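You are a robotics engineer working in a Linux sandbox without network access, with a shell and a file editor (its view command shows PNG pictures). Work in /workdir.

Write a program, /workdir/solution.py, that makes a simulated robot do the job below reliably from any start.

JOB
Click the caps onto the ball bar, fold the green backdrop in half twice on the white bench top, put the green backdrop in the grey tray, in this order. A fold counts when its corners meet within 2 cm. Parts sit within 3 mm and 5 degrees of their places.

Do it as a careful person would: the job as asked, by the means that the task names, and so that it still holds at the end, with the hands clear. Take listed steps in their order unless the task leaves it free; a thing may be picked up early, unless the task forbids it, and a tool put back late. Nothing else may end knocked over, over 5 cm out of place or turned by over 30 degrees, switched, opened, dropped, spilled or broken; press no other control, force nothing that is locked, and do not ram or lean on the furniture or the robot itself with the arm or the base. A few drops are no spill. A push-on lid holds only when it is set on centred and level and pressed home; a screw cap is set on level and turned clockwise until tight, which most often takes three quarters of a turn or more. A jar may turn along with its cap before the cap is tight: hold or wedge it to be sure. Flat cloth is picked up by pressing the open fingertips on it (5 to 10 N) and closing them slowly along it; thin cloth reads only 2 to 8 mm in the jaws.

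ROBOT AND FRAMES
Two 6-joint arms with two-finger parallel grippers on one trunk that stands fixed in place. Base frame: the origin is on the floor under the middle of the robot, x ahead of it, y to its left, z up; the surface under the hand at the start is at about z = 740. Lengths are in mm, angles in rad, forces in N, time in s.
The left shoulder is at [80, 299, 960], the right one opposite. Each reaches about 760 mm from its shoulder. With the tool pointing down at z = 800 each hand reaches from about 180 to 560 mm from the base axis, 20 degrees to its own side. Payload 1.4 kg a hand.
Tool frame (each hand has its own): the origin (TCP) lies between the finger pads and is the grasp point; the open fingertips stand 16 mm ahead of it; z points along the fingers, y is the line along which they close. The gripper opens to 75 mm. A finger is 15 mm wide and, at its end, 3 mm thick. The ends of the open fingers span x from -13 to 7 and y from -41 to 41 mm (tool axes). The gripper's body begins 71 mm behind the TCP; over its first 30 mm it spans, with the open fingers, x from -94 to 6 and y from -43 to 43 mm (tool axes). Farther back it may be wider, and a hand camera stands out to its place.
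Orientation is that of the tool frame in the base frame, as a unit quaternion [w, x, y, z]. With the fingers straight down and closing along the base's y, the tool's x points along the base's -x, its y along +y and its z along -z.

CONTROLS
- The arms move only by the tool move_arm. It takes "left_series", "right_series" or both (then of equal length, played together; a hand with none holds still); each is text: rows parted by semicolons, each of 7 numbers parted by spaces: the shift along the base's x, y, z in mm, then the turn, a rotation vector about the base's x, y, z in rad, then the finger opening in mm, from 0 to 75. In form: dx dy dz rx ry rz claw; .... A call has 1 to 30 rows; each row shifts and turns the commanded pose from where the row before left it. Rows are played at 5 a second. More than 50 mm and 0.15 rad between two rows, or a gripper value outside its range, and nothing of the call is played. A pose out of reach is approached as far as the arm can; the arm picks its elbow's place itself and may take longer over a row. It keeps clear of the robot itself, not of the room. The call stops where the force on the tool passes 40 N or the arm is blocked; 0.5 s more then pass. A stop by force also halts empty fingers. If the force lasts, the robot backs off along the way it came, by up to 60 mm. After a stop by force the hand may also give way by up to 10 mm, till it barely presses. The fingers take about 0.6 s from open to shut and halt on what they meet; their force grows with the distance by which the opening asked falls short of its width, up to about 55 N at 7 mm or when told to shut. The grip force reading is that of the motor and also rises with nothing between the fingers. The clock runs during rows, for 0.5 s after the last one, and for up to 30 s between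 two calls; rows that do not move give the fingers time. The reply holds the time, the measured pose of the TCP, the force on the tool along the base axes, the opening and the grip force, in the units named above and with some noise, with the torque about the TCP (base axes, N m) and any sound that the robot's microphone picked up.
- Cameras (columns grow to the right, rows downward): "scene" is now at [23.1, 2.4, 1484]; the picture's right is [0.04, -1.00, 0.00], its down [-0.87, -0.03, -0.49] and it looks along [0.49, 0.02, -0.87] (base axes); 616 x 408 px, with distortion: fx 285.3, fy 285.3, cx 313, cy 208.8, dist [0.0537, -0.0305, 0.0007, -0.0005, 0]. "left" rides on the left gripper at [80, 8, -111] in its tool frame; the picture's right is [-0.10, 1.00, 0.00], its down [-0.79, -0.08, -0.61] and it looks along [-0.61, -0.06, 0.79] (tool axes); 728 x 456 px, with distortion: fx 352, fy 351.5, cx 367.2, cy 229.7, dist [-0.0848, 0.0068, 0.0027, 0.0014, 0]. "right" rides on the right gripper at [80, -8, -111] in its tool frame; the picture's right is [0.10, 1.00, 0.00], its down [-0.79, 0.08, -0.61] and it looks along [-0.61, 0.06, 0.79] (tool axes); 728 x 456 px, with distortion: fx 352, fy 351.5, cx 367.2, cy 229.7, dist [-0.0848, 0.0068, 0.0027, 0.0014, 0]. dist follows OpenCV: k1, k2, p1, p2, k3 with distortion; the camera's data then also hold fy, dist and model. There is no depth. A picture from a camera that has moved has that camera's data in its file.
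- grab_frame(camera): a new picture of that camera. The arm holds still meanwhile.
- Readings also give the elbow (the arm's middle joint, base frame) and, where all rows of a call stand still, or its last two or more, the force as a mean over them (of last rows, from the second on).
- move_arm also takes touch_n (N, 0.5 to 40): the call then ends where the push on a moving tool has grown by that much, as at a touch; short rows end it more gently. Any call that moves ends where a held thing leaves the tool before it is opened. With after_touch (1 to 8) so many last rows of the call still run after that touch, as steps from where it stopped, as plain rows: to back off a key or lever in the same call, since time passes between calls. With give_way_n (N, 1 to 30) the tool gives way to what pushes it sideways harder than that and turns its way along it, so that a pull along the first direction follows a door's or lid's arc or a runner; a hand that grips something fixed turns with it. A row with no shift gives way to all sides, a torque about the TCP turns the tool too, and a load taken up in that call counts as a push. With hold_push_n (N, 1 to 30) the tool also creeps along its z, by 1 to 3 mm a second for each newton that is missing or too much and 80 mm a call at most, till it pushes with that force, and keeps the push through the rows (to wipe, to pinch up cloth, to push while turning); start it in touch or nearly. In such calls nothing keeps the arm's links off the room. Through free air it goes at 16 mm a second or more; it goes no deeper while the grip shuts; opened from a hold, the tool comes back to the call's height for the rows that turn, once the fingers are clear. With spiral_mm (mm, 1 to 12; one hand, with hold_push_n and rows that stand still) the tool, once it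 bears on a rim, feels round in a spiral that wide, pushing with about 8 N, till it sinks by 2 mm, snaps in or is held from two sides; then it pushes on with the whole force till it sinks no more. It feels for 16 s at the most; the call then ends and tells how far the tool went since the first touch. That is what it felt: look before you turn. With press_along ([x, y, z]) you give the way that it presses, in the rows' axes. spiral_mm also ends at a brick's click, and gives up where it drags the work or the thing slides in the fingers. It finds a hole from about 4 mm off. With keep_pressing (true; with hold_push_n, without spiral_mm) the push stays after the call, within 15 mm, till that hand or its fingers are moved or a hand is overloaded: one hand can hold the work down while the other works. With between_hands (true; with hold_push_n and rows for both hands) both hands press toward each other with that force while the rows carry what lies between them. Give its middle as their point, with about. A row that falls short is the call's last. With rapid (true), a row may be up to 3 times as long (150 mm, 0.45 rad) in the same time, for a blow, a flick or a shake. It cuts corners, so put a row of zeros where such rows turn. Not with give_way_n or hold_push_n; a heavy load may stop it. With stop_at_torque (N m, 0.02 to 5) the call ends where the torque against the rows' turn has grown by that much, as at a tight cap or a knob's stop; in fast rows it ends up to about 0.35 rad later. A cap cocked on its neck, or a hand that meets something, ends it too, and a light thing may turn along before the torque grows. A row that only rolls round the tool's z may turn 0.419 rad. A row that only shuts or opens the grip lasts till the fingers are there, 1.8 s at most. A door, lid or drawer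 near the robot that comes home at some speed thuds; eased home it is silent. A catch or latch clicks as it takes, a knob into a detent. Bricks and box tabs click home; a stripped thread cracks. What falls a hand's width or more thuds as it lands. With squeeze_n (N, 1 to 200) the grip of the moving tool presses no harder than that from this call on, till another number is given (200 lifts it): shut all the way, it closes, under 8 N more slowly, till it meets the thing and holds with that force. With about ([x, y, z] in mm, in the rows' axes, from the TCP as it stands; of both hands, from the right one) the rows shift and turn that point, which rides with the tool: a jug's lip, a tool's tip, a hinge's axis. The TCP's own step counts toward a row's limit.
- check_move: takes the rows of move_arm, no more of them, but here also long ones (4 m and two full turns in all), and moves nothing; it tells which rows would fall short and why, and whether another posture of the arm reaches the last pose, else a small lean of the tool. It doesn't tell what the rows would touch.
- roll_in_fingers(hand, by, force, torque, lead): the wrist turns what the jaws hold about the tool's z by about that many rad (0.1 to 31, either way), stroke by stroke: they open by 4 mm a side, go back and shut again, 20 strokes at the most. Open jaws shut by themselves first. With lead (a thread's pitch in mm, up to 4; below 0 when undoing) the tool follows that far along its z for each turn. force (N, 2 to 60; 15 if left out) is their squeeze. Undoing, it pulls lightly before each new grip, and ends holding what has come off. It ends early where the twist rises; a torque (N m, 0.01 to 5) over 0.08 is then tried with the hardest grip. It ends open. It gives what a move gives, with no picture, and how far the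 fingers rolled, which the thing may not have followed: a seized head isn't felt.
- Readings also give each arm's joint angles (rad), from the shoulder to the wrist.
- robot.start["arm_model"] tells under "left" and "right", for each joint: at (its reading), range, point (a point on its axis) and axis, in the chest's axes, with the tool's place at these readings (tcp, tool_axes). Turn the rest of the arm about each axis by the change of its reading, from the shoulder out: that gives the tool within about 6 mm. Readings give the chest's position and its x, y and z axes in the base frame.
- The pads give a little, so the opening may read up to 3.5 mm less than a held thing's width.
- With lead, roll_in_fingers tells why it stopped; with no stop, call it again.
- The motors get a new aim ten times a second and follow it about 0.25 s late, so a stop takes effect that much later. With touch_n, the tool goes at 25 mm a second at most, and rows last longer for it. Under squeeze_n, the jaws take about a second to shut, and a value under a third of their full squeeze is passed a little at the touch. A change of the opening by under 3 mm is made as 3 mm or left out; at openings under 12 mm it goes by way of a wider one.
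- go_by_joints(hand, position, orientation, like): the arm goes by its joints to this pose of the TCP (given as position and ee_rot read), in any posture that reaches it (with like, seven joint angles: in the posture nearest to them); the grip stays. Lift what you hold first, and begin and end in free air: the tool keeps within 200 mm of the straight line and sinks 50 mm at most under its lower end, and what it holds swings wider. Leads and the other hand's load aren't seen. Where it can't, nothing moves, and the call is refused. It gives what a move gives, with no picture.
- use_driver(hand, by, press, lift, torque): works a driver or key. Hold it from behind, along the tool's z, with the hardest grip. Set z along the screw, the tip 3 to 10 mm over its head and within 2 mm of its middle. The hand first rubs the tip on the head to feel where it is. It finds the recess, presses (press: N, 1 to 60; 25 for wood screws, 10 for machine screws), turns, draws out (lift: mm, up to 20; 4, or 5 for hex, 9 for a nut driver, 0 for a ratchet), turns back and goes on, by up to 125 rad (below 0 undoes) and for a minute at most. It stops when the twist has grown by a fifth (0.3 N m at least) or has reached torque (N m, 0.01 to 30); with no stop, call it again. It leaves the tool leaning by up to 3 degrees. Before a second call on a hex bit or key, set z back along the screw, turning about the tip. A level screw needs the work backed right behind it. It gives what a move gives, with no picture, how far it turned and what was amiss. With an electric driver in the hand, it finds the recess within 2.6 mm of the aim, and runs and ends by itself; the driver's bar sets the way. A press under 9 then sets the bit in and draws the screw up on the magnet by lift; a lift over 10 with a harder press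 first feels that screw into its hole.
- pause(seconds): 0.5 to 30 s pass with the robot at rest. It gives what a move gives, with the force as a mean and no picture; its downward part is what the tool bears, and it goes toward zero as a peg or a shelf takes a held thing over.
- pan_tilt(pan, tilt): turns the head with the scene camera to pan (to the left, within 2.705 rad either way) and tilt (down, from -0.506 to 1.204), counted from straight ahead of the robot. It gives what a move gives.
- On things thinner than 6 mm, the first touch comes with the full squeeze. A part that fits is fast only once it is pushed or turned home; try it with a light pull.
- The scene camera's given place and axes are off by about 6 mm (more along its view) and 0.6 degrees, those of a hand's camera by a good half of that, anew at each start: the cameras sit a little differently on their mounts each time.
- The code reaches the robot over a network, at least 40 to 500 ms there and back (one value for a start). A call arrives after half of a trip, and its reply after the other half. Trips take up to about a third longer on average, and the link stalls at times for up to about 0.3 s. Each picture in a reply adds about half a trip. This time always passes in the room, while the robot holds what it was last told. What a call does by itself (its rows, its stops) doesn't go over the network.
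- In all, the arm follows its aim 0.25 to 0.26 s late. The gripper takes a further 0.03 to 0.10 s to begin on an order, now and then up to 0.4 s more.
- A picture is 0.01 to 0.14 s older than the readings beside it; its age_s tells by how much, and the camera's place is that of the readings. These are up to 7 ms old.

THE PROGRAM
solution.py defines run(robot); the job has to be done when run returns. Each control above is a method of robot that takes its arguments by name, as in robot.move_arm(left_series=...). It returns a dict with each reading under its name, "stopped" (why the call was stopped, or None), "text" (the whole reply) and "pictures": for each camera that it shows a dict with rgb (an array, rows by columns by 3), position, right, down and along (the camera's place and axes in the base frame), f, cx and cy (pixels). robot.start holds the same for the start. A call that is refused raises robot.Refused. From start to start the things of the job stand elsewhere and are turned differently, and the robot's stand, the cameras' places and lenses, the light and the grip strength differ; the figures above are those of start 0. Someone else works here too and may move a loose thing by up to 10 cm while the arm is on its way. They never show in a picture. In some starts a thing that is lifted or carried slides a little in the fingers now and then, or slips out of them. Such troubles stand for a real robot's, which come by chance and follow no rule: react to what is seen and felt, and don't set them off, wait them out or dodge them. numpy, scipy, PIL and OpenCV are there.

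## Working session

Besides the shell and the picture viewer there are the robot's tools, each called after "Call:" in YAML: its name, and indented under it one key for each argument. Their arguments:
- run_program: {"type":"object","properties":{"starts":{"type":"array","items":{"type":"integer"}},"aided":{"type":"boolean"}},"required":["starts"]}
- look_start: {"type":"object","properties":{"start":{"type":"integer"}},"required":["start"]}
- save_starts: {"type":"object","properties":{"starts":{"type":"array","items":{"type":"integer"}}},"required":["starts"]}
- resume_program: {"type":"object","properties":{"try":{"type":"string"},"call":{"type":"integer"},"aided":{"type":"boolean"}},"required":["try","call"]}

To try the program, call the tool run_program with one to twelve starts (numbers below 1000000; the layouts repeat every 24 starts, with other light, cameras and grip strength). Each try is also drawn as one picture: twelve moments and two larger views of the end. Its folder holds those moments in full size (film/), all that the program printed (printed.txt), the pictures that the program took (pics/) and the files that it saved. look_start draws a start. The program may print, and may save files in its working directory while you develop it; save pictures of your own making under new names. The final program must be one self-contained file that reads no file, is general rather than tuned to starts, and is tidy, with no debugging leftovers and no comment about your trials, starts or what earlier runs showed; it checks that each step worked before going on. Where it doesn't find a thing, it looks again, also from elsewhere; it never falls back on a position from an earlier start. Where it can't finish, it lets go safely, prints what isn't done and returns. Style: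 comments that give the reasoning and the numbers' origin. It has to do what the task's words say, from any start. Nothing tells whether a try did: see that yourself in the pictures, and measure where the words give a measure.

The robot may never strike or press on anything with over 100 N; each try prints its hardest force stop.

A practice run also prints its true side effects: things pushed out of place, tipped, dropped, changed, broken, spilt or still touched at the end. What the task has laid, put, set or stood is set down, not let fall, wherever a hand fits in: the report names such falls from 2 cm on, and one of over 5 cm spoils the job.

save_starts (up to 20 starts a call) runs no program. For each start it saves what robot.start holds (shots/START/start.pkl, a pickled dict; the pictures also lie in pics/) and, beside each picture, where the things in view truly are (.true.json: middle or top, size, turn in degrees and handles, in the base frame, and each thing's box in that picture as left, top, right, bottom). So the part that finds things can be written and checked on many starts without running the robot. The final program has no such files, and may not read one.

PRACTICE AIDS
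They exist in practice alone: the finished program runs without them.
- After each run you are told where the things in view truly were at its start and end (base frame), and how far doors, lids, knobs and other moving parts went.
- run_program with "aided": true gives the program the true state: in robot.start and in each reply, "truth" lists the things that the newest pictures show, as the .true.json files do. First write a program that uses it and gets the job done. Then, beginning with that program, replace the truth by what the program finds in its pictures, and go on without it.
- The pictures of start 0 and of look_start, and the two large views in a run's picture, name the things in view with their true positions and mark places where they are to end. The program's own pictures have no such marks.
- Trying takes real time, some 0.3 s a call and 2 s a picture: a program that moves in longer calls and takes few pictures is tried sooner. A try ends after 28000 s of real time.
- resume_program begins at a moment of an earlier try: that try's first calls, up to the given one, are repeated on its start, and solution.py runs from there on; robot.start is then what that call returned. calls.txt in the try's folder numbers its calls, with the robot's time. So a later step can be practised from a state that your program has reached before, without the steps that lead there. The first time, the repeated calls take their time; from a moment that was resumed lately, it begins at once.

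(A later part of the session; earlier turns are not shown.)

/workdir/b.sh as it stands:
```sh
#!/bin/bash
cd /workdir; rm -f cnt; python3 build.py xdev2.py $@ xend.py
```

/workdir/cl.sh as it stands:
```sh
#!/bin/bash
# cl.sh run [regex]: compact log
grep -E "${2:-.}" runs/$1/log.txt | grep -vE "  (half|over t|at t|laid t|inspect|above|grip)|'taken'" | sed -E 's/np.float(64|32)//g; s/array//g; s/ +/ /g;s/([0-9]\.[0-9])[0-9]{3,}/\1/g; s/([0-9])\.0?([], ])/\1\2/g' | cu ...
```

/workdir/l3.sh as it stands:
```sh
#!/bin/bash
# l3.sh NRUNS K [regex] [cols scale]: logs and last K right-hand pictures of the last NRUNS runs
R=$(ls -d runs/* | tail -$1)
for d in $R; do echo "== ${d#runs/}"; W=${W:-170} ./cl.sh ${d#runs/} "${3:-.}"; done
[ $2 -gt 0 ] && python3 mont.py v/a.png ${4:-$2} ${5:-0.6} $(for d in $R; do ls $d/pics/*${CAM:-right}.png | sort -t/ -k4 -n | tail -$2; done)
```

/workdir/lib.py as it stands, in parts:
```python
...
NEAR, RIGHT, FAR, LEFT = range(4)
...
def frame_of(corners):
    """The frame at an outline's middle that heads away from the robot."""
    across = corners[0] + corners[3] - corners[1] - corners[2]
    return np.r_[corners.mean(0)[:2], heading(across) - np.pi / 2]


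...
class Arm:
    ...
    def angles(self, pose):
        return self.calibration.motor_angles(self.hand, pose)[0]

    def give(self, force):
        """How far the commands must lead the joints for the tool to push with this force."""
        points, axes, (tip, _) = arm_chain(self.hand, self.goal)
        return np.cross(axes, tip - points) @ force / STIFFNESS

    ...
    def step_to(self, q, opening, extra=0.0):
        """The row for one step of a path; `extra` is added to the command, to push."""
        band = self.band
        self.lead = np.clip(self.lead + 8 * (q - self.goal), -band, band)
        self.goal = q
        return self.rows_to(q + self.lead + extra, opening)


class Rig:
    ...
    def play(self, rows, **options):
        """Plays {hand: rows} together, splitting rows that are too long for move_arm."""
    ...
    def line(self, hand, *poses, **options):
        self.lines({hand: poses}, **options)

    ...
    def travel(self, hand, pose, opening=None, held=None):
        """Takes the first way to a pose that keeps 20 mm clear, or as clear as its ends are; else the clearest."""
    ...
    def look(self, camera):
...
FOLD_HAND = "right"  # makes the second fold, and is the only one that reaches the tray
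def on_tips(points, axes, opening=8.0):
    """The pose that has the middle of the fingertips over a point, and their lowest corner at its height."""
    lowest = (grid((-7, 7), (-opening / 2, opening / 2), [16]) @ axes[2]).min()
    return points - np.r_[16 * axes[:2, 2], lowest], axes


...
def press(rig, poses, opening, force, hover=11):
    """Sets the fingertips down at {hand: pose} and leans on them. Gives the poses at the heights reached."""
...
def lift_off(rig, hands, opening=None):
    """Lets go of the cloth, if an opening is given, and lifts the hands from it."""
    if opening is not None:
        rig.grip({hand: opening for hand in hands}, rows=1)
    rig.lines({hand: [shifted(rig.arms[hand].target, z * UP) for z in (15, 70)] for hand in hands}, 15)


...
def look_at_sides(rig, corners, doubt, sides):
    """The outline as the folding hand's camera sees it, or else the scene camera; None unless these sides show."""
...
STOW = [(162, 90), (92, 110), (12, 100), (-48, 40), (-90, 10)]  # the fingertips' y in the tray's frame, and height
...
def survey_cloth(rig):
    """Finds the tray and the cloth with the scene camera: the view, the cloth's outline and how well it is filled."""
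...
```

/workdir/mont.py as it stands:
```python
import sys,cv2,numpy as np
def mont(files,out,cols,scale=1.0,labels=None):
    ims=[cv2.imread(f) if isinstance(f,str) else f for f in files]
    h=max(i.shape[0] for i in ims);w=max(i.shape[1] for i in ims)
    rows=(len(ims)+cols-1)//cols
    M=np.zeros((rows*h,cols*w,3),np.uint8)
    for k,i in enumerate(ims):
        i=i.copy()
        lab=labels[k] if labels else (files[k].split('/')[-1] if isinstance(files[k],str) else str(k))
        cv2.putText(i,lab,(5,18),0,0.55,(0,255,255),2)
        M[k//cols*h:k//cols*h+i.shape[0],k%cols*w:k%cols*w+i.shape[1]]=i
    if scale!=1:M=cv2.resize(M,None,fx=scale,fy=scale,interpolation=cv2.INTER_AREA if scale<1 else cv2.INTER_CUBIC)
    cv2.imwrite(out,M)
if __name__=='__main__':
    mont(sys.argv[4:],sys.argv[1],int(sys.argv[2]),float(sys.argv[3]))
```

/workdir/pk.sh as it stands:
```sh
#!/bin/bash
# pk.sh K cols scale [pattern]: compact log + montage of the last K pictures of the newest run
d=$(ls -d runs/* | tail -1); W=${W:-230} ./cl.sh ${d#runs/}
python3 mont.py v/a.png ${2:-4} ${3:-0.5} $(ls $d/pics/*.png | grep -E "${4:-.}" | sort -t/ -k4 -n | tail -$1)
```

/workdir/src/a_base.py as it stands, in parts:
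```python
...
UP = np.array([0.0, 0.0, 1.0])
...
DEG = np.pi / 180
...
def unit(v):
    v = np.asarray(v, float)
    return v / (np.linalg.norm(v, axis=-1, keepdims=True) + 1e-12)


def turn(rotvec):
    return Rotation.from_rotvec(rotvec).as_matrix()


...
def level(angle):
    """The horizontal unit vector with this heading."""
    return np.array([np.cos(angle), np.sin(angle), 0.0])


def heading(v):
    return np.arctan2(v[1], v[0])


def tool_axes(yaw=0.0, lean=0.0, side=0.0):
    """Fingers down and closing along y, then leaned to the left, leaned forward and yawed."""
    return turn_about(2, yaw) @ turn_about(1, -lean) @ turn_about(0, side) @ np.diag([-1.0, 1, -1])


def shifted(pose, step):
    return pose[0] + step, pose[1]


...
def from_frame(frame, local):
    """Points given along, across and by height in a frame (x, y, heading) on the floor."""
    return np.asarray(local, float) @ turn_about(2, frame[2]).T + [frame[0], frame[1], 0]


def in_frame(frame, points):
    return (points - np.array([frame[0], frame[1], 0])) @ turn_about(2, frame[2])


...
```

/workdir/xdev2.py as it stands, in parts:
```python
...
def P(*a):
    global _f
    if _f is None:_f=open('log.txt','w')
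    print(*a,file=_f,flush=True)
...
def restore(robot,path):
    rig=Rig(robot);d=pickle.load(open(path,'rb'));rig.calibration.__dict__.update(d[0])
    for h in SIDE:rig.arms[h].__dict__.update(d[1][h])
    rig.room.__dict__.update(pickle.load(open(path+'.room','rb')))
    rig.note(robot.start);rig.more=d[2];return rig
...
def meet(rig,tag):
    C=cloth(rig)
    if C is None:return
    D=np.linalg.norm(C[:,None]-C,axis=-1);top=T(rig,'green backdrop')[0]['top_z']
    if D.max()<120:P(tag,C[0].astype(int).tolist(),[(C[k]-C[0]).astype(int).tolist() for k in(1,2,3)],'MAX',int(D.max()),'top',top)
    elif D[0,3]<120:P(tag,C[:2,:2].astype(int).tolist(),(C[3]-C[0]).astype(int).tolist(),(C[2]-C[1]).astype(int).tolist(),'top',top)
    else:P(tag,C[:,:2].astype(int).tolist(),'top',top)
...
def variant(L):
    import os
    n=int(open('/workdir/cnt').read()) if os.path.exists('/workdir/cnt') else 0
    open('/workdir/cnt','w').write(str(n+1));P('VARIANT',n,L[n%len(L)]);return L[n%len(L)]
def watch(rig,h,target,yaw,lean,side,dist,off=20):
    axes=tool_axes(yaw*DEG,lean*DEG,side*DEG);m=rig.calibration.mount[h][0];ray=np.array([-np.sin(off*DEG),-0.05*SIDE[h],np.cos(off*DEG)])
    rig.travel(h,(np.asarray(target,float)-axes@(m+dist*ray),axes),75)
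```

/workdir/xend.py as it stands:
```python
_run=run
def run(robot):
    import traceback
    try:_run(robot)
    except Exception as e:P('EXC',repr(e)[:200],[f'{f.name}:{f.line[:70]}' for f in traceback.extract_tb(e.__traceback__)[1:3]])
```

```bash
cd /workdir && for r in $(ls runs | awk -F_ '$1>=118'); do echo "== $r"; W=150 ./cl.sh $r "VARIANT|MAX|hooked|\]\]" | tail -7; done 2>&1 | cut -c1-150 | head -120
```

```text
== 118_start0
VARIANT 0 (43, 30, 14, -15, 170)
lift t 159.3 l [ 351.7 -101.3 785.2] e[-2.3 -1 -2.6] F[-1 1 -4.2] w3.1 r [ 471.9 -126.6 788.4] e[-1.7 4.2 -2 ] F[ 8.2 1.6 -3.6] w7.5 ([[583, 193, 741]
turn t 164.7 ([[560, 61, 741], [490, -136, 897], [493, -132, 918], [559, 58, 743]], 932, 0.28)
down -48.1 -33.7 ([[-8, -55, 7], [-8, -46, 20]], 773, ([560.5, 62.5]))
released ([[-6, -7, 21], [-5, -7, 17]], 762, ([563.5, 58.5]))
swept ([[-4, 0, 14], [-6, 1, 12]], 760, ([565.5, 40 ]))
swept ([[-5, 0, 13], [-5, 0, 12]], 758, ([557, 35]))
== 119_start0
VARIANT 1 (36, 30, 14, -15, 177)
lift t 159.4 l [ 351.3 -105.8 787.7] e[-1 1.4 -1.1] F[-1.3 1.8 -3.4] w3.1 r [ 470.1 -134.1 788.6] e[-1.8 3.6 -1.7] F[-0.4 -1.3 -3.9] w4.1 ([[583, 191,
turn t 164.2 ([[557, 52, 741], [494, -136, 917], [494, -136, 923], [557, 48, 743]], 933, 0.28)
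down -40.8 -38.2 ([[-9, -36, 15], [-8, -38, 20]], 771, ([560.5, 52 ]))
released ([[-2, -14, 19], [-1, 4, 15]], 762, ([561.5, 51 ]))
swept ([[-2, -5, 17], [0, 6, 13]], 762, ([564.5, 30 ]))
swept ([[-1, -5, 17], [0, 7, 12]], 761, ([555.5, 27 ]))
== 120_start0
VARIANT 0 ('right', 43, 68, -12, 220, 10)
lift t 153.4 ([[582, 196, 741], [480, -149, 768], [484, -148, 773], [581, 193, 743]], 789, 0.47)
turn t 157.5 ([[565, 69, 741], [483, -144, 921], [480, -144, 930], [564, 66, 743]], 936, 0.29)
down ([[-13, -63, 25], [-15, -64, 31]], 782, ([567.5, 71.5]))
released ([[-3, -7, 17], [-5, 7, 8]], 766, ([567.5, 71.5]))
== 121_start0
VARIANT 1 ('left', 43, 70, 28, 170, -30)
lift t 155.5 ([[581, 197, 741], [464, -168, 741], [472, -169, 765], [580, 193, 743]], 787, 0.48)
turn t 158.9 ([[546, 114, 741], [444, -167, 866], [478, -144, 868], [545, 110, 743]], 913, 0.36)
down ([[-25, -87, 4], [-15, -75, 21]], 779, ([547.5, 113.5]))
released ([[-28, -81, 23], [0, 0, 9]], 766, ([547.5, 113.5]))
== 122_start0
VARIANT 0 (30, 10, 45)
swept ([[-1, -4, 11], [-4, 8, 4]], 762, ([573.5, 52 ]))
== 123_start0
begin [574 53 741] [[-3, -5, 11], [-3, 8, 4], [-1, -2, 2]] max 14 top 762.0
a [569 39 741] [[-3, -6, 11], [-3, 8, 5], [-1, -3, 2]] max 15 top 779.0
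b [507 -77 741] [[-3, -6, 11], [-4, 8, 5], [-2, -2, 2]] max 15 top 802.0
c [ 491 -172 741] [[0, -11, 10], [-3, 0, 2], [0, -4, 2]] max 14 top 802.0
d [ 484 -225 745] [[0, -14, 11], [-4, -1, 5], [0, -4, 2]] max 17 top 774.0
up [ 484 -225 745] [[0, -13, 11], [-3, 0, 5], [0, -4, 2]] max 17 top 764.0
end [ 484 -225 745] [[0, -13, 11], [-3, 0, 5], [0, -4, 2]] max 17 top 764.0
== 124_start0
begin [574 53 741] [[-3, -5, 11], [-3, 8, 4], [-1, -2, 2]] max 14 top 762.0
a [571 41 741] [[-4, -6, 11], [-3, 7, 5], [-1, -3, 2]] max 14 top 787.0
b [500 -86 741] [[-3, -6, 11], [-4, 7, 5], [-1, -3, 2]] max 14 top 810.0
c [ 487 -178 741] [[-2, -8, 25], [-4, -3, 7], [0, -8, 10]] max 26 top 809.0
d [ 482 -223 745] [[-3, -15, 11], [-6, -3, 6], [0, -10, 2]] max 18 top 779.0
up [ 481 -221 745] [[-2, -15, 11], [-6, -3, 5], [1, -11, 2]] max 18 top 769.0
end [ 481 -221 745] [[-2, -15, 11], [-6, -3, 5], [1, -11, 2]] max 18 top 769.0
== 125_start0
begin [574 53 741] [[-3, -5, 11], [-3, 8, 4], [-1, -2, 2]] max 14 top 762.0
a [570 40 741] [[-7, -21, 11], [-9, 6, 5], [-1, -3, 2]] max 27 top 777.0
b [527 -80 741] [[-8, -22, 11], [-9, 6, 5], [-1, -3, 2]] max 28 top 807.0
c [ 504 -165 741] [[-4, -18, 16], [-9, 5, 3], [-1, -2, 3]] max 26 top 807.0
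d [ 494 -227 745] [[-3, -23, 11], [-10, 3, 5], [-1, -3, 2]] max 27 top 775.0
up [ 494 -227 745] [[-3, -23, 11], [-10, 3, 5], [-1, -3, 2]] max 27 top 773.0
end [ 494 -227 745] [[-3, -23, 11], [-10, 3, 5], [-1, -3, 2]] max 27 top 773.0
== 126_start0
a [573 55 741] [[-3, -6, 11], [-3, 7, 5], [-1, -3, 2]] max 14 top 769.0
(440, -170, 30) [547 -22 741] [[-3, -7, 11], [-2, 7, 5], [-1, -3, 2]] max 15 top 790.0
(420, -235, 32) [517 -74 741] [[-3, -6, 11], [-4, 7, 5], [-2, -3, 2]] max 14 top 797.0
(414, -280, 14) [508 -94 741] [[-3, -7, 11], [-4, 7, 5], [-1, -3, 2]] max 15 top 795.0
(412, -350, 12) [ 505 -147 741] [[-2, -7, 11], [-4, 7, 5], [-1, -3, 2]] max 15 top 796.0
(412, -422, 10) [ 503 -183 741] [[-3, -8, 11], [-4, 6, 5], [-1, -3, 2]] max 15 top 795.0
end [ 500 -197 741] [[-1, -16, 11], [-5, 2, 5], [-1, -3, 2]] max 19 top 775.0
== 127_start0
a [572 56 741] [[-3, -6, 11], [-3, 7, 5], [-1, -3, 2]] max 14 top 768.0
(435, -180, 90) [529 -64 741] [[-3, -6, 11], [-3, 7, 5], [-1, -3, 2]] max 14 top 845.0
(418, -250, 110) [ 498 -137 741] [[-3, -5, 11], [-5, 8, 5], [-1, -3, 2]] max 14 top 865.0
(412, -330, 100) [ 481 -185 741] [[0, -3, 15], [-3, 5, 1], [0, -1, 4]] max 16 top 854.0
(412, -390, 40) [ 476 -220 756] [[0, -6, 2], [-4, 1, 11], [-1, -2, 1]] max 12 top 795.0
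(412, -422, 10) [ 473 -232 745] [[0, -9, 11], [-5, 5, 5], [-1, -3, 2]] max 16 top 768.0
end [ 473 -232 745] [[0, -9, 11], [-5, 5, 5], [-1, -3, 2]] max 16 top 764.0
== 128_start0
(440, -140, 120) [535 -56 741] [[-4, -8, 11], [-3, 7, 5], [-2, -2, 2]] max 16 top 871.0
(440, -130, 225) [ 500 -157 780] [[-6, 34, 14], [-22, 47, -39], [-71, 54, -39]] max 97 top 980.0
(412, -225, 225) [ 456 -232 775] [[-5, 4, 16], [-53, 66, -34], [-106, 74, -34]] max 133 top 979.0
(412, -240, 185) [ 453 -222 754] [[-4, -7, 4], [-50, 54, -11], [-105, 62, -13]] max 123 top 940.0
(412, -330, 95) [ 455 -231 761] [[-2, -1, 3], [-56, 62, -20], [-111, 65, -20]] max 130 top 854.0
(412, -422, 10) [ 463 -253 756] [[-6, -4, 2], [-55, 58, -15], [-133, 57, -15]] max 145 top 783.0
end [ 462 -251 758] [[-6, -4, 1], [-54, 55, -17], [-132, 55, -17]] max 144 top 785.0
== 129_start0
 sides right {1, 2, 3} [-3.5 19.8 0.2 -1.1 11.8 8.7 7.4 19.1] ['', '', '', [0, 2]]
 swept [537, 100, 741] [[-1, -22, 10], [-6, -4, 7], [1, -4, 2]] MAX 24 top 767.0
 true [537, 100, 741] [[-1, -22, 10], [-6, -4, 7], [1, -4, 2]] MAX 24 top 767.0
 sides right {1, 2, 3} [ 0.2 -2.3 0.2 -3.1 0.4 1.3 2.3 0.5] ['', '', '', [-1, 3]]
 hooked t 243.2 r e[-0 -2 -3] w3.7
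 stowed [485, -232, 745] [[1, -38, 10], [-8, -15, 6], [0, -4, 2]] MAX 39 top 771.0
 true [485, -232, 745] [[1, -38, 10], [-8, -15, 6], [0, -4, 2]] MAX 39 top 771.0
== 130_start0
VARIANT 0 (77, 34, 5)
== 131_start0
(227, 80) [546, 24, 741] [[-4, -22, 8], [-7, -3, 6], [0, -3, 2]] MAX 23 top 850.0
(162, 90) [531, -55, 741] [[-5, -22, 7], [-7, -4, 6], [0, -4, 2]] MAX 23 top 859.0
(92, 110) [514, -142, 741] [[-6, -20, 5], [-8, -3, 4], [-1, -4, 2]] MAX 21 top 880.0
(12, 100) [502, -191, 741] [[-2, -22, 37], [-3, -4, 24], [0, 2, 12]] MAX 43 top 872.0
(-48, 40) [500, -223, 745] [[-1, -33, 10], [-3, -14, 7], [1, -5, 3]] MAX 34 top 812.0
(-90, 10) [493, -249, 745] [[0, -35, 10], [-2, -16, 8], [0, -6, 3]] MAX 36 top 784.0
end [493, -247, 745] [[1, -34, 11], [-2, -15, 6], [0, -5, 3]] MAX 35 top 769.0
== 132_start0
VARIANT 0 (77, 52, -10)
== 133_start0
 sides right {1, 2, 3} [ 0.6 -2.1 3.5 -2.9 -1.2 -0.1 1.1 -1.3] ['', '', '', [-2, 1]]
8.5 [525, 111, 741] [[5, -29, 10], [-6, -5, 7], [1, -4, 2]] MAX 31 top 777.0
(92, 110) [508, -150, 741] [[-8, -34, 6], [-11, -9, 3], [1, -4, 2]] MAX 35 top 877.0
(12, 100) [505, -222, 745] [[-8, -39, 6], [-11, -13, 5], [1, -7, 3]] MAX 40 top 867.0
(-48, 40) [503, -234, 745] [[-6, -40, 10], [-11, -14, 6], [1, -7, 3]] MAX 41 top 811.0
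(-90, 10) [500, -244, 745] [[-6, -42, 10], [-11, -15, 6], [0, -7, 3]] MAX 43 top 785.0
end [500, -244, 745] [[-5, -40, 10], [-11, -15, 5], [0, -7, 3]] MAX 41 top 774.0
== 134_start0
VARIANT 2 (55, 45, -10)
```

```bash
cd /workdir && cat src/c_motion.py
```

```text
# --------------------------------------------------------------------------------------
# Motion
# --------------------------------------------------------------------------------------

STIFFNESS = np.array([80, 80, 80, 10, 10, 10]) * 1000.0  # N mm/rad, from pressing on the bench
ROW_SHIFT, ROW_TURN = 48.0, 0.145  # just inside move_arm's limits for a row
OPEN = 75.0
TURN_WEIGHT = 70.0  # mm of miss that a turn of 1 rad counts as
HEAD_TURNS = [(0.15, 1.03), (0.5, 0.95), (-0.2, 0.95)]  # (pan, tilt); the first shows all of the job
# Raised high and pointing ahead, an arm hides nothing on the bench from the scene camera.
HOME = {hand: (np.array([400.0, 290 * s, 1150]), tool_axes(lean=50 * DEG)) for hand, s in SIDE.items()}


class Stopped(Exception):
    """A move was cut short by force, or fell short of its pose."""


def as_text(rows):
    return "; ".join(" ".join(f"{v:.5f}" for v in row) for row in rows)


class Arm:
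    """One arm's readings, and what it was last told."""

    def __init__(self, hand, calibration, reply):
        self.hand, self.calibration = hand, calibration
        self.read(reply)
        self.goal = self.q  # the motor angles wanted
        self.lead = np.zeros(6)  # the command's lead over them
        self.told = forward(hand, self.q)  # move_arm's rows count from this pose
        self.adrift = False  # True while `told` is only a guess
        self.opening = OPEN

    def read(self, reply):
        self.q = np.delete(np.array(reply[self.hand + "_joint angles"], float), 2)
        self.width = float(reply[self.hand + "_grip_width"])
        self.force = np.array(reply[self.hand + "_wrist_force"], float)

    @property
    def band(self):
        """How far short of its command each joint stops, as measured in slow sweeps.

        Every command leads the wanted angle by that much. At the shoulder and the elbow,
        the friction grows with the lever of the hand's weight.
        """
        points, _, (tip, _) = arm_chain(self.hand, self.goal)
        shoulder, elbow = np.linalg.norm(((points[4] + tip) / 2 - points[1:3])[:, :2], axis=1)
        return np.array([0.4, 0.25 + 0.0032 * shoulder, 0.35 + 0.0022 * elbow, 1.2, 1.05, 0.72]) * DEG

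    @property
    def pull(self):
        """For each joint, from -1 to 1, which way its motor pulls."""
        return np.clip((self.goal + self.lead - self.q) / (0.5 * self.band), -1, 1)

    @property
    def pose(self):
        """Where the tool truly is."""
        return self.calibration.tool_pose(self.hand, self.q, self.pull)

    @property
    def target(self):
        """Where the tool is meant to be."""
        return self.calibration.tool_pose(self.hand, self.goal, np.clip(self.lead / self.band, -1, 1))

    def angles(self, pose):
        return self.calibration.motor_angles(self.hand, pose)[0]

    def give(self, force):
        """How far the commands must lead the joints for the tool to push with this force."""
        points, axes, (tip, _) = arm_chain(self.hand, self.goal)
        return np.cross(axes, tip - points) @ force / STIFFNESS

    def rows_to(self, command, opening):
        """The rows that take the commanded pose to these joint angles."""
        pose = forward(self.hand, command)
        shift, spin = pose[0] - self.told[0], turn_between(self.told[1], pose[1])
        self.told, self.opening = pose, opening
        return np.r_[shift, spin, opening]

    def step_to(self, q, opening, extra=0.0):
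        """The row for one step of a path; `extra` is added to the command, to push."""
        band = self.band
        self.lead = np.clip(self.lead + 8 * (q - self.goal), -band, band)
        self.goal = q
        return self.rows_to(q + self.lead + extra, opening)


class Rig:
    """Moves the arms in true coordinates and takes calibrated pictures."""

    def __init__(self, robot):
        self.robot = robot
        self.calibration = Calibration()
        self.room = Room(self.calibration)
        self.arms = {hand: Arm(hand, self.calibration, robot.start) for hand in SIDE}
        self.reply = robot.start
        self.clicks = 0
        self.head = None

    def note(self, reply):
        self.reply = reply
        self.clicks += "snap" in reply["text"] or "click" in reply["text"]
        for arm in self.arms.values():
            arm.read(reply)
        return reply

    def play(self, rows, **options):
        """Plays {hand: rows} together, splitting rows that are too long for move_arm."""
        count = max(len(series) for series in rows.values())
        table = np.array([list(series) + [np.r_[np.zeros(6), series[-1][6]]] * (count - len(series))
                          for series in rows.values()])
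        size = np.maximum(np.linalg.norm(table[..., :3], axis=2) / ROW_SHIFT,
                          np.linalg.norm(table[..., 3:6], axis=2) / ROW_TURN)
        parts = np.maximum(np.ceil(size.max(0)), 1).astype(int)
        table[..., :6] /= parts[:, None]
        table = np.repeat(table, parts, axis=1)
        for first in range(0, table.shape[1], 30):
            series = {hand + "_series": as_text(part[first:first + 30]) for hand, part in zip(rows, table)}
            self.note(self.robot.move_arm(**series, **options))
            if self.reply["stopped"] or "out of reach" in self.reply["text"]:
                # The robot has changed the commanded pose to about where the arm got to.
                for arm in (self.arms[hand] for hand in rows):
                    arm.lead = arm.lead * ("now the measured one" not in self.reply["text"])
                    arm.goal, arm.told, arm.adrift = arm.q, forward(arm.hand, arm.q + arm.lead), True
                raise Stopped(self.reply["stopped"] or "a pose was out of reach")

    def anchor(self, hand):
        """Makes the commanded pose known again; go_by_joints is the one absolute command."""
        arm = self.arms[hand]
        if arm.adrift:
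            position, axes = forward(hand, arm.q)
            try:
                reply = self.robot.go_by_joints(
                    hand=hand, position=position.tolist(), like=np.insert(arm.q, 2, 0).tolist(),
                    orientation=np.roll(Rotation.from_matrix(axes).as_quat(), 1).tolist())
            except self.robot.Refused:
                return
            arm.goal, arm.lead, arm.told, arm.adrift = arm.q, np.zeros(6), (position, axes), bool(reply["stopped"])
            self.note(reply)

    def follow(self, paths, opening=None, **options):
        """Follows {hand: motor angles for each row}."""
        self.play({hand: [self.arms[hand].step_to(q, self.arms[hand].opening if opening is None else opening)
                          for q in path] for hand, path in paths.items()}, **options)

    def lines(self, ways, step=20.0, opening=None, **options):
        """Takes the hands, in step, along straight lines through {hand: poses}, `step` mm to a row."""
        paths = {hand: [] for hand in ways}
        for legs in zip(*(zip([self.arms[hand].target, *poses], poses) for hand, poses in ways.items())):
            size = max(max(np.linalg.norm(b[0] - a[0]), 300 * np.linalg.norm(turn_between(a[1], b[1]))) for a, b in legs)
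            count = int(size / step) + 1
            for hand, (a, b) in zip(ways, legs):
                paths[hand] += [self.arms[hand].angles(blend(a, b, (k + 1) / count)) for k in range(count)]
        self.follow({hand: path + path[-1:] for hand, path in paths.items()}, opening, **options)

    def line(self, hand, *poses, **options):
        self.lines({hand: poses}, **options)

    def joint_path(self, start, end):
        count = int(np.max(np.abs(end - start) / [0.07, 0.08, 0.08, 0.1, 0.12, 0.12])) + 1
        return list(np.linspace(start, end, count + 1)[1:])

    def swing(self, goals, opening=None):
        """Moves in joint space to {hand: motor angles}."""
        for hand in goals:
            self.anchor(hand)
        self.follow({hand: self.joint_path(self.arms[hand].goal, q) + [q] for hand, q in goals.items()}, opening)

    def path_clearance(self, hand, path, opening, held=None, **spared):
        """For each step of a path, the clearance from the room and the other arm; `held` is a cap's centre in tool axes."""
        poses = [self.calibration.tool_pose(hand, q, 0.0) for q in path]
        poses = np.array([p for p, _ in poses]), np.array([r for _, r in poses])
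        other = self.arms["left" if hand == "right" else "right"]
        gap = np.minimum(self.room.clearance(hand, poses, opening, **spared),
                         gap_between(body_balls(hand, poses, opening), body_balls(other.hand, other.pose, other.width)) - 30)
        if held is not None:
            centres = poses[0] + poses[1] @ held
            gap = np.minimum(gap, np.minimum(self.room.distance(centres, **spared), centres[:, 2] - BENCH_Z) - 32)
        return gap

    def allows(self, hand, path):
        """Whether the robot's own planner would follow the path all the way."""
        here, rows = self.arms[hand].told, []
        for k in np.unique(np.linspace(0, len(path) - 1, 30).astype(int)):
            pose = forward(hand, path[k])
            rows.append(np.r_[pose[0] - here[0], turn_between(here[1], pose[1]), self.arms[hand].opening])
            here = pose
        try:
            text = self.robot.check_move(**{hand + "_series": as_text(rows)})["text"]
            if "fall short" in text: P("  CHECK", [l[:110] for l in text.splitlines() if "short" in l]) if not getattr(self, "told", 0) else 0; self.told = "fall short" in text  #DEV
            return "fall short" not in text
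        except self.robot.Refused:
            return True  # too long to be checked in one go

    def paths_to(self, hand, pose):
        """Ways to a pose in joint space: direct ones first, then higher ones, then roundabout ones."""
        arm = self.arms[hand]
        start, end, inward = arm.target, arm.angles(pose), np.array([0.2, 0, 0, 0, 0, 0])
        for detour in ("none", "inward", "home"):
            for rise, fall in ((0, 0), (0, 40), (40, 0), (40, 40), (90, 90), (150, 150)):
                a, b = (np.clip(arm.angles(shifted(p, h * UP)), JOINT_LOW + 0.03, JOINT_HIGH - 0.03)
                        for p, h in ((start, rise), (pose, fall)))
                between = {"none": [], "inward": [a + inward, b + inward], "home": [arm.angles(HOME[hand])]}[detour]
                knots = [arm.goal, a, *between, b, end]
                yield [q for c, d in zip(knots, knots[1:]) if np.abs(d - c).max() > 0.02 for q in self.joint_path(c, d)] + [end]

    def travel(self, hand, pose, opening=None, held=None):
        """Takes the first way to a pose that keeps 20 mm clear, or as clear as its ends are; else the clearest."""
        self.anchor(hand)
        arm = self.arms[hand]
        width = max(arm.width, opening or 0)
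        ends = self.path_clearance(hand, [arm.goal, arm.angles(pose)], width, held).min() - 2
        tight = []
        for path in self.paths_to(hand, pose):
            gap = self.path_clearance(hand, path, width, held).min()
            if gap < min(20, ends):
                tight.append((gap, path))
            elif self.allows(hand, path):
                return self.follow({hand: path}, opening)
        P("  TIGHT", ends, [round(g) for g, _ in tight], arm.goal, arm.angles(pose))  #DEV
        for gap, path in sorted(tight, key=lambda way: -way[0]):
            if gap > 2 and self.allows(hand, path):
                return self.follow({hand: path}, opening)
        raise Stopped("there is no clear way")

    def back_off(self, hand):
        """Lifts a hand clear of whatever stopped it, as far as there is room."""
        arm = self.arms[hand]
        for _ in range(2):
            try:
                self.anchor(hand)
                pose = shifted(arm.target, 30 * UP)
                before, after = (self.room.ease(hand, (p[0][None], p[1][None]), arm.width)[0] for p in (arm.target, pose))
                if before < 20 and after > min(before, 2):
                    self.line(hand, pose)
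            except Stopped:
                continue

    def go_home(self, *hands):
        for hand in hands:
            if np.linalg.norm(self.arms[hand].target[0] - HOME[hand][0]) > 40:
                self.travel(hand, HOME[hand])

    def settle(self, hand, pose=None, within=1.2, tries=14):
        """Trims the joints' commands until the tool is at the pose. Gives the miss in mm.

        A joint that is set moving stops again some 0.2 degrees off by chance, so each try
        moves only the set of joints that promises to leave the smallest miss.
        """
        arm = self.arms[hand]
        pose = arm.target if pose is None else pose
        urge = np.zeros(6)  # extra lead for joints that did not budge
        for attempt in range(tries + 1):
            now = arm.pose
            miss = np.r_[pose[0] - now[0], TURN_WEIGHT * turn_between(now[1], pose[1])]
            if np.linalg.norm(miss) < within + 0.2 * attempt or attempt == tries:
                return np.linalg.norm(miss)
            points, axes, (tip, _) = arm_chain(hand, arm.q)
            effect = np.c_[np.cross(axes, tip - points), TURN_WEIGHT * axes].T
            choices = [(chosen, np.linalg.lstsq(effect * chosen, miss, rcond=None)[0]) for chosen in grid(*[(0, 1)] * 6)[1:]]
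            chosen, step = min(choices, key=lambda c: np.sum((miss - effect @ c[1]) ** 2) + np.sum((0.15 * DEG * effect * c[0]) ** 2))
            before, held, way = arm.q, arm.goal + arm.lead - arm.q, np.sign(step)
            lead = way * np.maximum(held * way, 0.8 * arm.band) + urge * (held * way > 0) * way
            # The joints left alone get some slack, or they might jump on later.
            slack = np.clip(held, -0.6 * arm.band, 0.6 * arm.band)
            arm.goal, arm.lead = arm.q + step, np.clip(np.where(chosen, lead, slack), -2 * arm.band, 2 * arm.band)
            self.play({hand: [arm.rows_to(arm.goal + arm.lead, arm.opening), np.r_[np.zeros(6), arm.opening]]})
            urge = 0.1 * arm.band * (chosen * (np.abs(arm.q - before) < 0.04 * DEG))
            self.misses = getattr(self, "misses", []) + [np.linalg.norm(miss)]  #DEV

    def grip(self, openings, rows=3, **options):
        for hand, opening in openings.items():
            self.arms[hand].opening = opening
        self.play({hand: [np.r_[np.zeros(6), opening]] * rows for hand, opening in openings.items()}, **options)

    def turn_head(self, pan, tilt):
        if self.head != (pan, tilt):
            self.head = pan, tilt
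            self.note(self.robot.pan_tilt(pan=pan, tilt=tilt))

    def as_view(self, camera, picture):
        view = View(camera, picture)
        if camera in SIDE:
            arm = self.arms[camera]
            offset, facing = nominal_mount(camera)
            axes = view.read_pose[1] @ facing.T  # the camera's data have more digits than the readings
            view.q, view.pull = inverse(camera, view.read_pose[0] - axes @ offset, axes)[0], arm.pull
            view.hidden = view.cover(gripper_parts(arm.width), self.calibration.mount[camera], 4)
        view.pose = self.calibration.camera_pose(view)
        return view

    def look(self, camera):
        reply = self.robot.grab_frame(camera=camera)
        self.clicks += "snap" in reply["text"] or "click" in reply["text"]
        view = self.as_view(camera, reply["pictures"][camera])
        view.truth = reply.get("truth")  #DEV
        self.views = getattr(self, "views", []) + [(view, set(self.room.capped))]  #DEV
        return view


# --------------------------------------------------------------------------------------
# Looking round
# --------------------------------------------------------------------------------------

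def viewpoints(rig, hand, target, ranges):
    """Comfortable poses from which a hand's camera sees a point past its fingers, and the camera's places."""
    turns = grid(np.arange(-120, 121, 20), np.arange(-30, 61, 15), (-30, 0, 30)) * DEG
    axes = np.array([tool_axes(*row) for row in turns])[:, None]
    sights = np.array([reach * unit([-0.36, across, 1]) for reach in ranges for across in (-0.35, 0, 0.35)])
    eyes = (target - (axes @ sights[..., None])[..., 0]).reshape(-1, 3)
    axes = np.repeat(axes, len(sights), 1).reshape(-1, 3, 3)
    positions = eyes - axes @ rig.calibration.mount[hand][0]
    good = (rig.room.ease(hand, (positions, axes), OPEN) > 14) & (positions[:, 2] > BENCH_Z + 100)
    return (positions[good], axes[good]), eyes[good]


def track_bar(rig, view, unsure=()):
    """Learns from the bar in a view. If it is not where it was, finds it anew. True if it was seen."""
    calibration, capped = rig.calibration, rig.room.capped
    if calibration.see_bar(view, capped, unsure):
        return True
    found = find_bar(view)
    if found is None:
        return False
    state, cov = calibration.x.copy(), calibration.cov.copy()
    calibration.set_landmark("bar", found, [12, 12, 3 * DEG])
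    if calibration.see_bar(view, capped, unsure):
        return True
    calibration.x, calibration.cov = state, cov
    return False


def calibrate(rig, hand, target, learn, count, ranges, turns=np.inf):
    """Pictures a landmark from postures as unlike each other as can be; `learn` takes each view.
    True if at least half as many views as asked for were of use."""
    (positions, axes), _ = viewpoints(rig, hand, target, ranges)
    angles = rig.arms[hand].angles((positions, axes))
    novelty = np.where(np.abs(angles - JOINT_MIDDLE).max(1) < turns, 9 - np.linalg.norm(angles - JOINT_MIDDLE, axis=1), 0)
    used = 0
    for _ in range(2 * count):
        if used == count or not novelty.any():
            break
        k = novelty.argmax()
        novelty = np.minimum(novelty, np.linalg.norm(angles - angles[k], axis=1))
        try:
            rig.travel(hand, (positions[k], axes[k]), OPEN)
        except Stopped:
            rig.anchor(hand)
            continue
        used += bool(learn(rig.look(hand)))
    return used >= count / 2


def get_bearings(rig):
    """Fits the hand cameras' mounts, finds the bar and calibrates the left arm on it."""
    calibration = rig.calibration
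    for hand in SIDE:
        calibration.mount[hand] = fit_mount(View(hand, rig.robot.start["pictures"][hand]))[0]
    rig.swing({hand: rig.arms[hand].angles(HOME[hand]) for hand in SIDE})  # straight up, into free air
    for pan, tilt in HEAD_TURNS:
        rig.turn_head(pan, tilt)
        view = rig.look("scene")
        found = find_bar(view)
        if found is not None:
            calibration.set_landmark("bar", found, [15, 15, 3 * DEG])
            if calibration.see_bar(view):
                break
    else:
        raise Failure("the ball bar was not found")
    rig.room.frame = calibration.bar.copy()
    if not calibrate(rig, "left", raised(calibration.bar, BAR_TOP), lambda view: track_bar(rig, view), 7, (290, 360), 1.3):
        raise Failure("the left arm could not be calibrated")
    rig.room.frame = calibration.bar.copy()
```

```bash
cd /workdir
cat > xh.py <<'E'
def hook_poses(edge,inward,lean,bite,gap,t,cap,extra=1):
    def at(width):
        w=max(width,4)
        tilt=min(np.arctan(t/(w+3)),cap*DEG)+extra*DEG
        axes=turn(tilt*np.cross(inward,UP))@tool_axes(heading(inward)-np.pi/2,lean)
        return on_tips(edge+(bite-w/2*np.cos(tilt))*inward-UP,axes,w)
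    return at
def hook2(rig,at,inward,opening,F=9,step=4,shots=0):
    arm=rig.arms[FOLD_HAND]
    sink=press(rig,{FOLD_HAND:at(opening)},opening,F)[FOLD_HAND][0]-at(opening)[0]
    if shots:rig.look('left')
    widths=[*np.arange(opening-step,11,-step),0,0]
    for _ in range(3):
        push=arm.give(-F*UP+inward)
        try:
            rig.play({FOLD_HAND:[arm.step_to(arm.angles(shifted(at(width-step),sink)),width,push) for width in widths]});break
        except Stopped as e:P('  stop',e);widths=[0,0]
    if shots:rig.look('left')
    return shifted(at(0),sink)
E
cat > x72.py <<'E'
def run(robot):
    inset,bite,t,cap,F=variant([(77,34,6,12,9),(77,34,7,22,9),(77,24,7,22,9)])
    rig=restore(robot,'/workdir/runs/129_start0/state2.pkl');room=rig.room;h='right'
    view,corners,fill=survey_cloth(rig);opening=bite+12
    def hp(c):return hook_poses(c[2]+inset*unit(c[1]-c[2]),level(frame_of(c)[2]+np.pi/2),5*DEG,bite,12,t,cap)
    rig.travel(h,shifted(hp(corners)(opening),80*UP),opening);corners=look_at_sides(rig,corners,20,{RIGHT});yaw=frame_of(corners)[2]
    watch(rig,'left',(corners[1]+corners[2])/2,-90,50,0,330)
    pose=hook2(rig,hp(corners),level(yaw+np.pi/2),opening,F,shots=1);rig.line(h,shifted(pose,12*UP));rig.look(h);meet(rig,rig.arms[h].width)
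    x,y,_=in_frame(room.tray,pose[0]);lane=77-inset+15
    for k,(along,z) in enumerate([(y-40,80)]+STOW):
        rig.line(h,on_tips(from_frame(room.tray,[lane+(x-lane)*np.clip((along-92)/(y-92),0,1),along+(k==5)*(bite-34)/2,741+z]),tool_axes(room.tray[2],5*DEG)),step=15)
        if k==0:rig.look('left');meet(rig,'up')
    lift_off(rig,[h],26);rig.look(h);meet(rig,'end')
E
./b.sh xh.py x72.py; grep -n "def tool_axes" -A14 src/a_base.py
```

```text
50:def tool_axes(yaw=0.0, lean=0.0, side=0.0):
51-    """Fingers down and closing along y, then leaned to the left, leaned forward and yawed."""
52-    return turn_about(2, yaw) @ turn_about(1, -lean) @ turn_about(0, side) @ np.diag([-1.0, 1, -1])
53-
54-
55-def shifted(pose, step):
56-    return pose[0] + step, pose[1]
57-
58-
59-def blend(a, b, t):
60-    return a[0] + t * (b[0] - a[0]), turn(t * turn_between(a[1], b[1])) @ a[1]
61-
62-
63-def from_frame(frame, local):
64-    """Points given along, across and by height in a frame (x, y, heading) on the floor."""
```

Call:
resume_program:
  try: "129_start0"
  call: 129
  aided: true

```text
start 0: the program ran to its end; ended at 264 s after 27 calls; force stops 0; side effects: none; picture: runs/135_start0/film.png
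truly, at the start (base frame, mm): sphere cap middle [653.0, 451.0, 759.0], turned -31.0 degrees; sphere cap middle [361.0, 394.0, 759.0], turned 169.0 degrees; sphere cap middle [281.0, 362.0, 759.0], turned -144.0 degrees; sphere cap middle [476.0, 379.0, 759.0], turned 149.0 degrees; green backdrop middle [440.0, 44.0, 741.0], its own corners [[278.0, 225.0, 741.0], [296.0, -154.0, 741.0], [604.0, -137.0, 741.0], [582.0, 241.0, 742.0]], 98% lying open; white bench top top [498.0, -295.0, 740.0], turned -90.0 degrees; tray top [412.0, -342.0, 744.0], turned -90.0 degrees; ball bar middle [383.0, 290.0, 771.0], turned -90.0 degrees; grey tray middle [412.0, -342.0, 752.0], turned -90.0 degrees
truly, at the end (base frame, mm): sphere cap middle [361.0, 394.0, 759.0], turned 169.0 degrees; sphere cap middle [281.0, 362.0, 759.0], turned -144.0 degrees; sphere cap middle [476.0, 379.0, 759.0], turned 149.0 degrees; green backdrop middle [423.0, -333.0, 748.0], its own corners [[491.0, -229.0, 745.0], [490.0, -255.0, 755.0], [483.0, -233.0, 752.0], [491.0, -233.0, 747.0]], 27% lying open; white bench top top [498.0, -295.0, 740.0], turned -90.0 degrees; tray top [412.0, -342.0, 744.0], turned -90.0 degrees; grey tray middle [412.0, -342.0, 752.0], turned -90.0 degrees; hexagon post middle [409.0, -546.0, 776.0], turned -90.0 degrees; hexagon post middle [467.0, -546.0, 776.0], turned -90.0 degrees; hexagon post middle [351.0, -546.0, 776.0], turned -90.0 degrees; hexagon post middle [525.0, -546.0, 776.0], turned -90.0 degrees; post holder middle [438.0, -575.0, 747.0], turned -90.0 degrees; hexagon post middle [409.0, -604.0, 776.0], turned -90.0 degrees; hexagon post middle [467.0, -604.0, 776.0], turned -90.0 degrees; hexagon post middle [351.0, -604.0, 776.0], turned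 -90.0 degrees; hexagon post middle [525.0, -604.0, 776.0], turned -90.0 degrees
```

```bash
cd /workdir && ./pk.sh 6 3 0.6 "left|right"
```

```text
VARIANT 0 (77, 34, 6, 12, 9)
 tray scene [ 409.3 -340 0.4] (np.int64(99), np.int64(104), 104)
 sides right {1, 2, 3} [ 0.2 -2.6 0.2 -3.1 0.1 1.7 2.2 0.9] ['', '', '', [-1, 3]]
 press right [-5.4 -1.7 0.5] [-0.8 1 0.2] 14.0
2 [531, 117, 741] [[0, -22, 10], [-6, -4, 7], [1, -3, 2]] MAX 24 top 766.0
up [541, 42, 741] [[-3, -23, 10], [-7, -3, 7], [1, -3, 2]] MAX 25 top 826.0
end [491, -229, 745] [[-1, -26, 10], [-8, -4, 7], [0, -4, 2]] MAX 27 top 769.0
```

View /workdir/v/a.png

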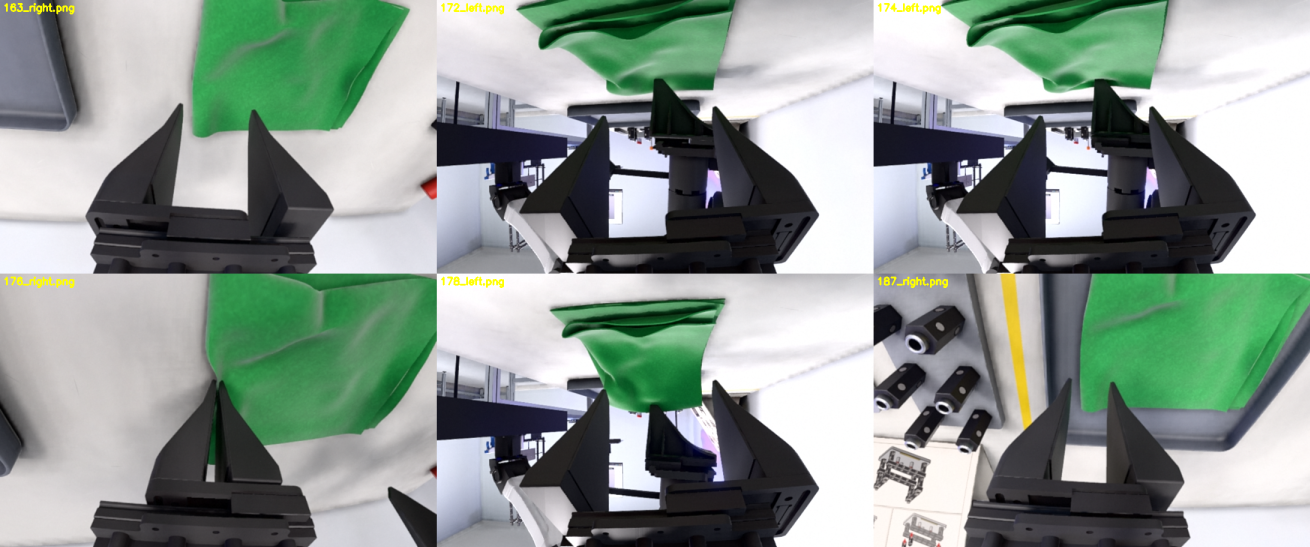

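Call:
resume_program:
  try: "129_start0"
  call: 129
  aided: true

```text
start 0: the program ran to its end; ended at 265 s after 27 calls; force stops 0; side effects: none; picture: runs/136_start0/film.png
truly, at the start (base frame, mm): sphere cap middle [653.0, 451.0, 759.0], turned -31.0 degrees; sphere cap middle [361.0, 394.0, 759.0], turned 169.0 degrees; sphere cap middle [281.0, 362.0, 759.0], turned -144.0 degrees; sphere cap middle [476.0, 379.0, 759.0], turned 149.0 degrees; green backdrop middle [440.0, 44.0, 741.0], its own corners [[278.0, 225.0, 741.0], [296.0, -154.0, 741.0], [604.0, -137.0, 741.0], [582.0, 241.0, 742.0]], 98% lying open; white bench top top [498.0, -295.0, 740.0], turned -90.0 degrees; tray top [412.0, -342.0, 744.0], turned -90.0 degrees; ball bar middle [383.0, 290.0, 771.0], turned -90.0 degrees; grey tray middle [412.0, -342.0, 752.0], turned -90.0 degrees
truly, at the end (base frame, mm): sphere cap middle [361.0, 394.0, 759.0], turned 169.0 degrees; sphere cap middle [281.0, 362.0, 759.0], turned -144.0 degrees; sphere cap middle [476.0, 379.0, 759.0], turned 149.0 degrees; green backdrop middle [423.0, -332.0, 748.0], its own corners [[493.0, -231.0, 745.0], [493.0, -256.0, 755.0], [486.0, -235.0, 752.0], [494.0, -234.0, 748.0]], 27% lying open; white bench top top [498.0, -295.0, 740.0], turned -90.0 degrees; tray top [412.0, -342.0, 744.0], turned -90.0 degrees; grey tray middle [412.0, -342.0, 752.0], turned -90.0 degrees; hexagon post middle [409.0, -546.0, 776.0], turned -90.0 degrees; hexagon post middle [467.0, -546.0, 776.0], turned -90.0 degrees; hexagon post middle [351.0, -546.0, 776.0], turned -90.0 degrees; hexagon post middle [525.0, -546.0, 776.0], turned -90.0 degrees; post holder middle [438.0, -575.0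, 747.0], turned -90.0 degrees; hexagon post middle [409.0, -604.0, 776.0], turned -90.0 degrees; hexagon post middle [467.0, -604.0, 776.0], turned -90.0 degrees; hexagon post middle [351.0, -604.0, 776.0], turned -90.0 degrees; hexagon post middle [525.0, -604.0, 776.0], turned -90.0 degrees
```

Call:
resume_program:
  try: "129_start0"
  call: 129
  aided: true

```text
start 0: the program ran to its end; ended at 262 s after 26 calls; force stops 0; side effects: none; picture: runs/137_start0/film.png
truly, at the start (base frame, mm): sphere cap middle [653.0, 451.0, 759.0], turned -31.0 degrees; sphere cap middle [361.0, 394.0, 759.0], turned 169.0 degrees; sphere cap middle [281.0, 362.0, 759.0], turned -144.0 degrees; sphere cap middle [476.0, 379.0, 759.0], turned 149.0 degrees; green backdrop middle [440.0, 44.0, 741.0], its own corners [[278.0, 225.0, 741.0], [296.0, -154.0, 741.0], [604.0, -137.0, 741.0], [582.0, 241.0, 742.0]], 98% lying open; white bench top top [498.0, -295.0, 740.0], turned -90.0 degrees; tray top [412.0, -342.0, 744.0], turned -90.0 degrees; ball bar middle [383.0, 290.0, 771.0], turned -90.0 degrees; grey tray middle [412.0, -342.0, 752.0], turned -90.0 degrees
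truly, at the end (base frame, mm): sphere cap middle [361.0, 394.0, 759.0], turned 169.0 degrees; sphere cap middle [281.0, 362.0, 759.0], turned -144.0 degrees; sphere cap middle [476.0, 379.0, 759.0], turned 149.0 degrees; green backdrop middle [423.0, -334.0, 748.0], its own corners [[495.0, -234.0, 745.0], [495.0, -262.0, 755.0], [487.0, -238.0, 752.0], [495.0, -237.0, 748.0]], 26% lying open; white bench top top [498.0, -295.0, 740.0], turned -90.0 degrees; tray top [412.0, -342.0, 744.0], turned -90.0 degrees; grey tray middle [412.0, -342.0, 752.0], turned -90.0 degrees; hexagon post middle [409.0, -546.0, 776.0], turned -90.0 degrees; hexagon post middle [467.0, -546.0, 776.0], turned -90.0 degrees; hexagon post middle [351.0, -546.0, 776.0], turned -90.0 degrees; hexagon post middle [525.0, -546.0, 776.0], turned -90.0 degrees; post holder middle [438.0, -575.0, 747.0], turned -90.0 degrees; hexagon post middle [409.0, -604.0, 776.0], turned -90.0 degrees; hexagon post middle [467.0, -604.0, 776.0], turned -90.0 degrees; hexagon post middle [351.0, -604.0, 776.0], turned -90.0 degrees; hexagon post middle [525.0, -604.0, 776.0], turned -90.0 degrees
```

```bash
cd /workdir && ./l3.sh 2 2 "VAR|MAX|press|stop|EXC" 4 0.5
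```

```text
== 136_start0
VARIANT 1 (77, 34, 7, 22, 9)
 press right [-3.1 0.1 0.6] [-0.6 0.4 0.3] 14.3
2 [530, 120, 741] [[0, -21, 10], [-6, -4, 7], [0, -3, 2]] MAX 23 top 767.0
up [541, 41, 741] [[-4, -22, 10], [-7, -3, 7], [0, -3, 2]] MAX 24 top 823.0
end [493, -231, 745] [[0, -25, 10], [-7, -4, 7], [1, -3, 3]] MAX 26 top 769.0
== 137_start0
VARIANT 2 (77, 24, 7, 22, 9)
 press right [-2.7 0.1 1 ] [-0.6 0.3 0.2] 14.2
1.7 [534, 112, 741] [[1, -26, 10], [-6, -5, 7], [1, -4, 2]] MAX 27 top 767.0
up [543, 33, 741] [[-4, -25, 10], [-8, -3, 7], [0, -3, 2]] MAX 27 top 824.0
end [495, -234, 745] [[0, -28, 10], [-8, -4, 7], [0, -3, 3]] MAX 29 top 770.0
```

```bash
cd /workdir
ls runs/129_start0/pics | tail -12; python3 mont.py v/a.png 2 1.0 runs/135_start0/pics/163_right.png runs/135_start0/pics/172_left.png
```

```text
138_right.json
138_right.png
144_right.json
144_right.png
155_scene.json
155_scene.png
158_right.json
158_right.png
168_right.json
168_right.png
175_scene.json
175_scene.png
```

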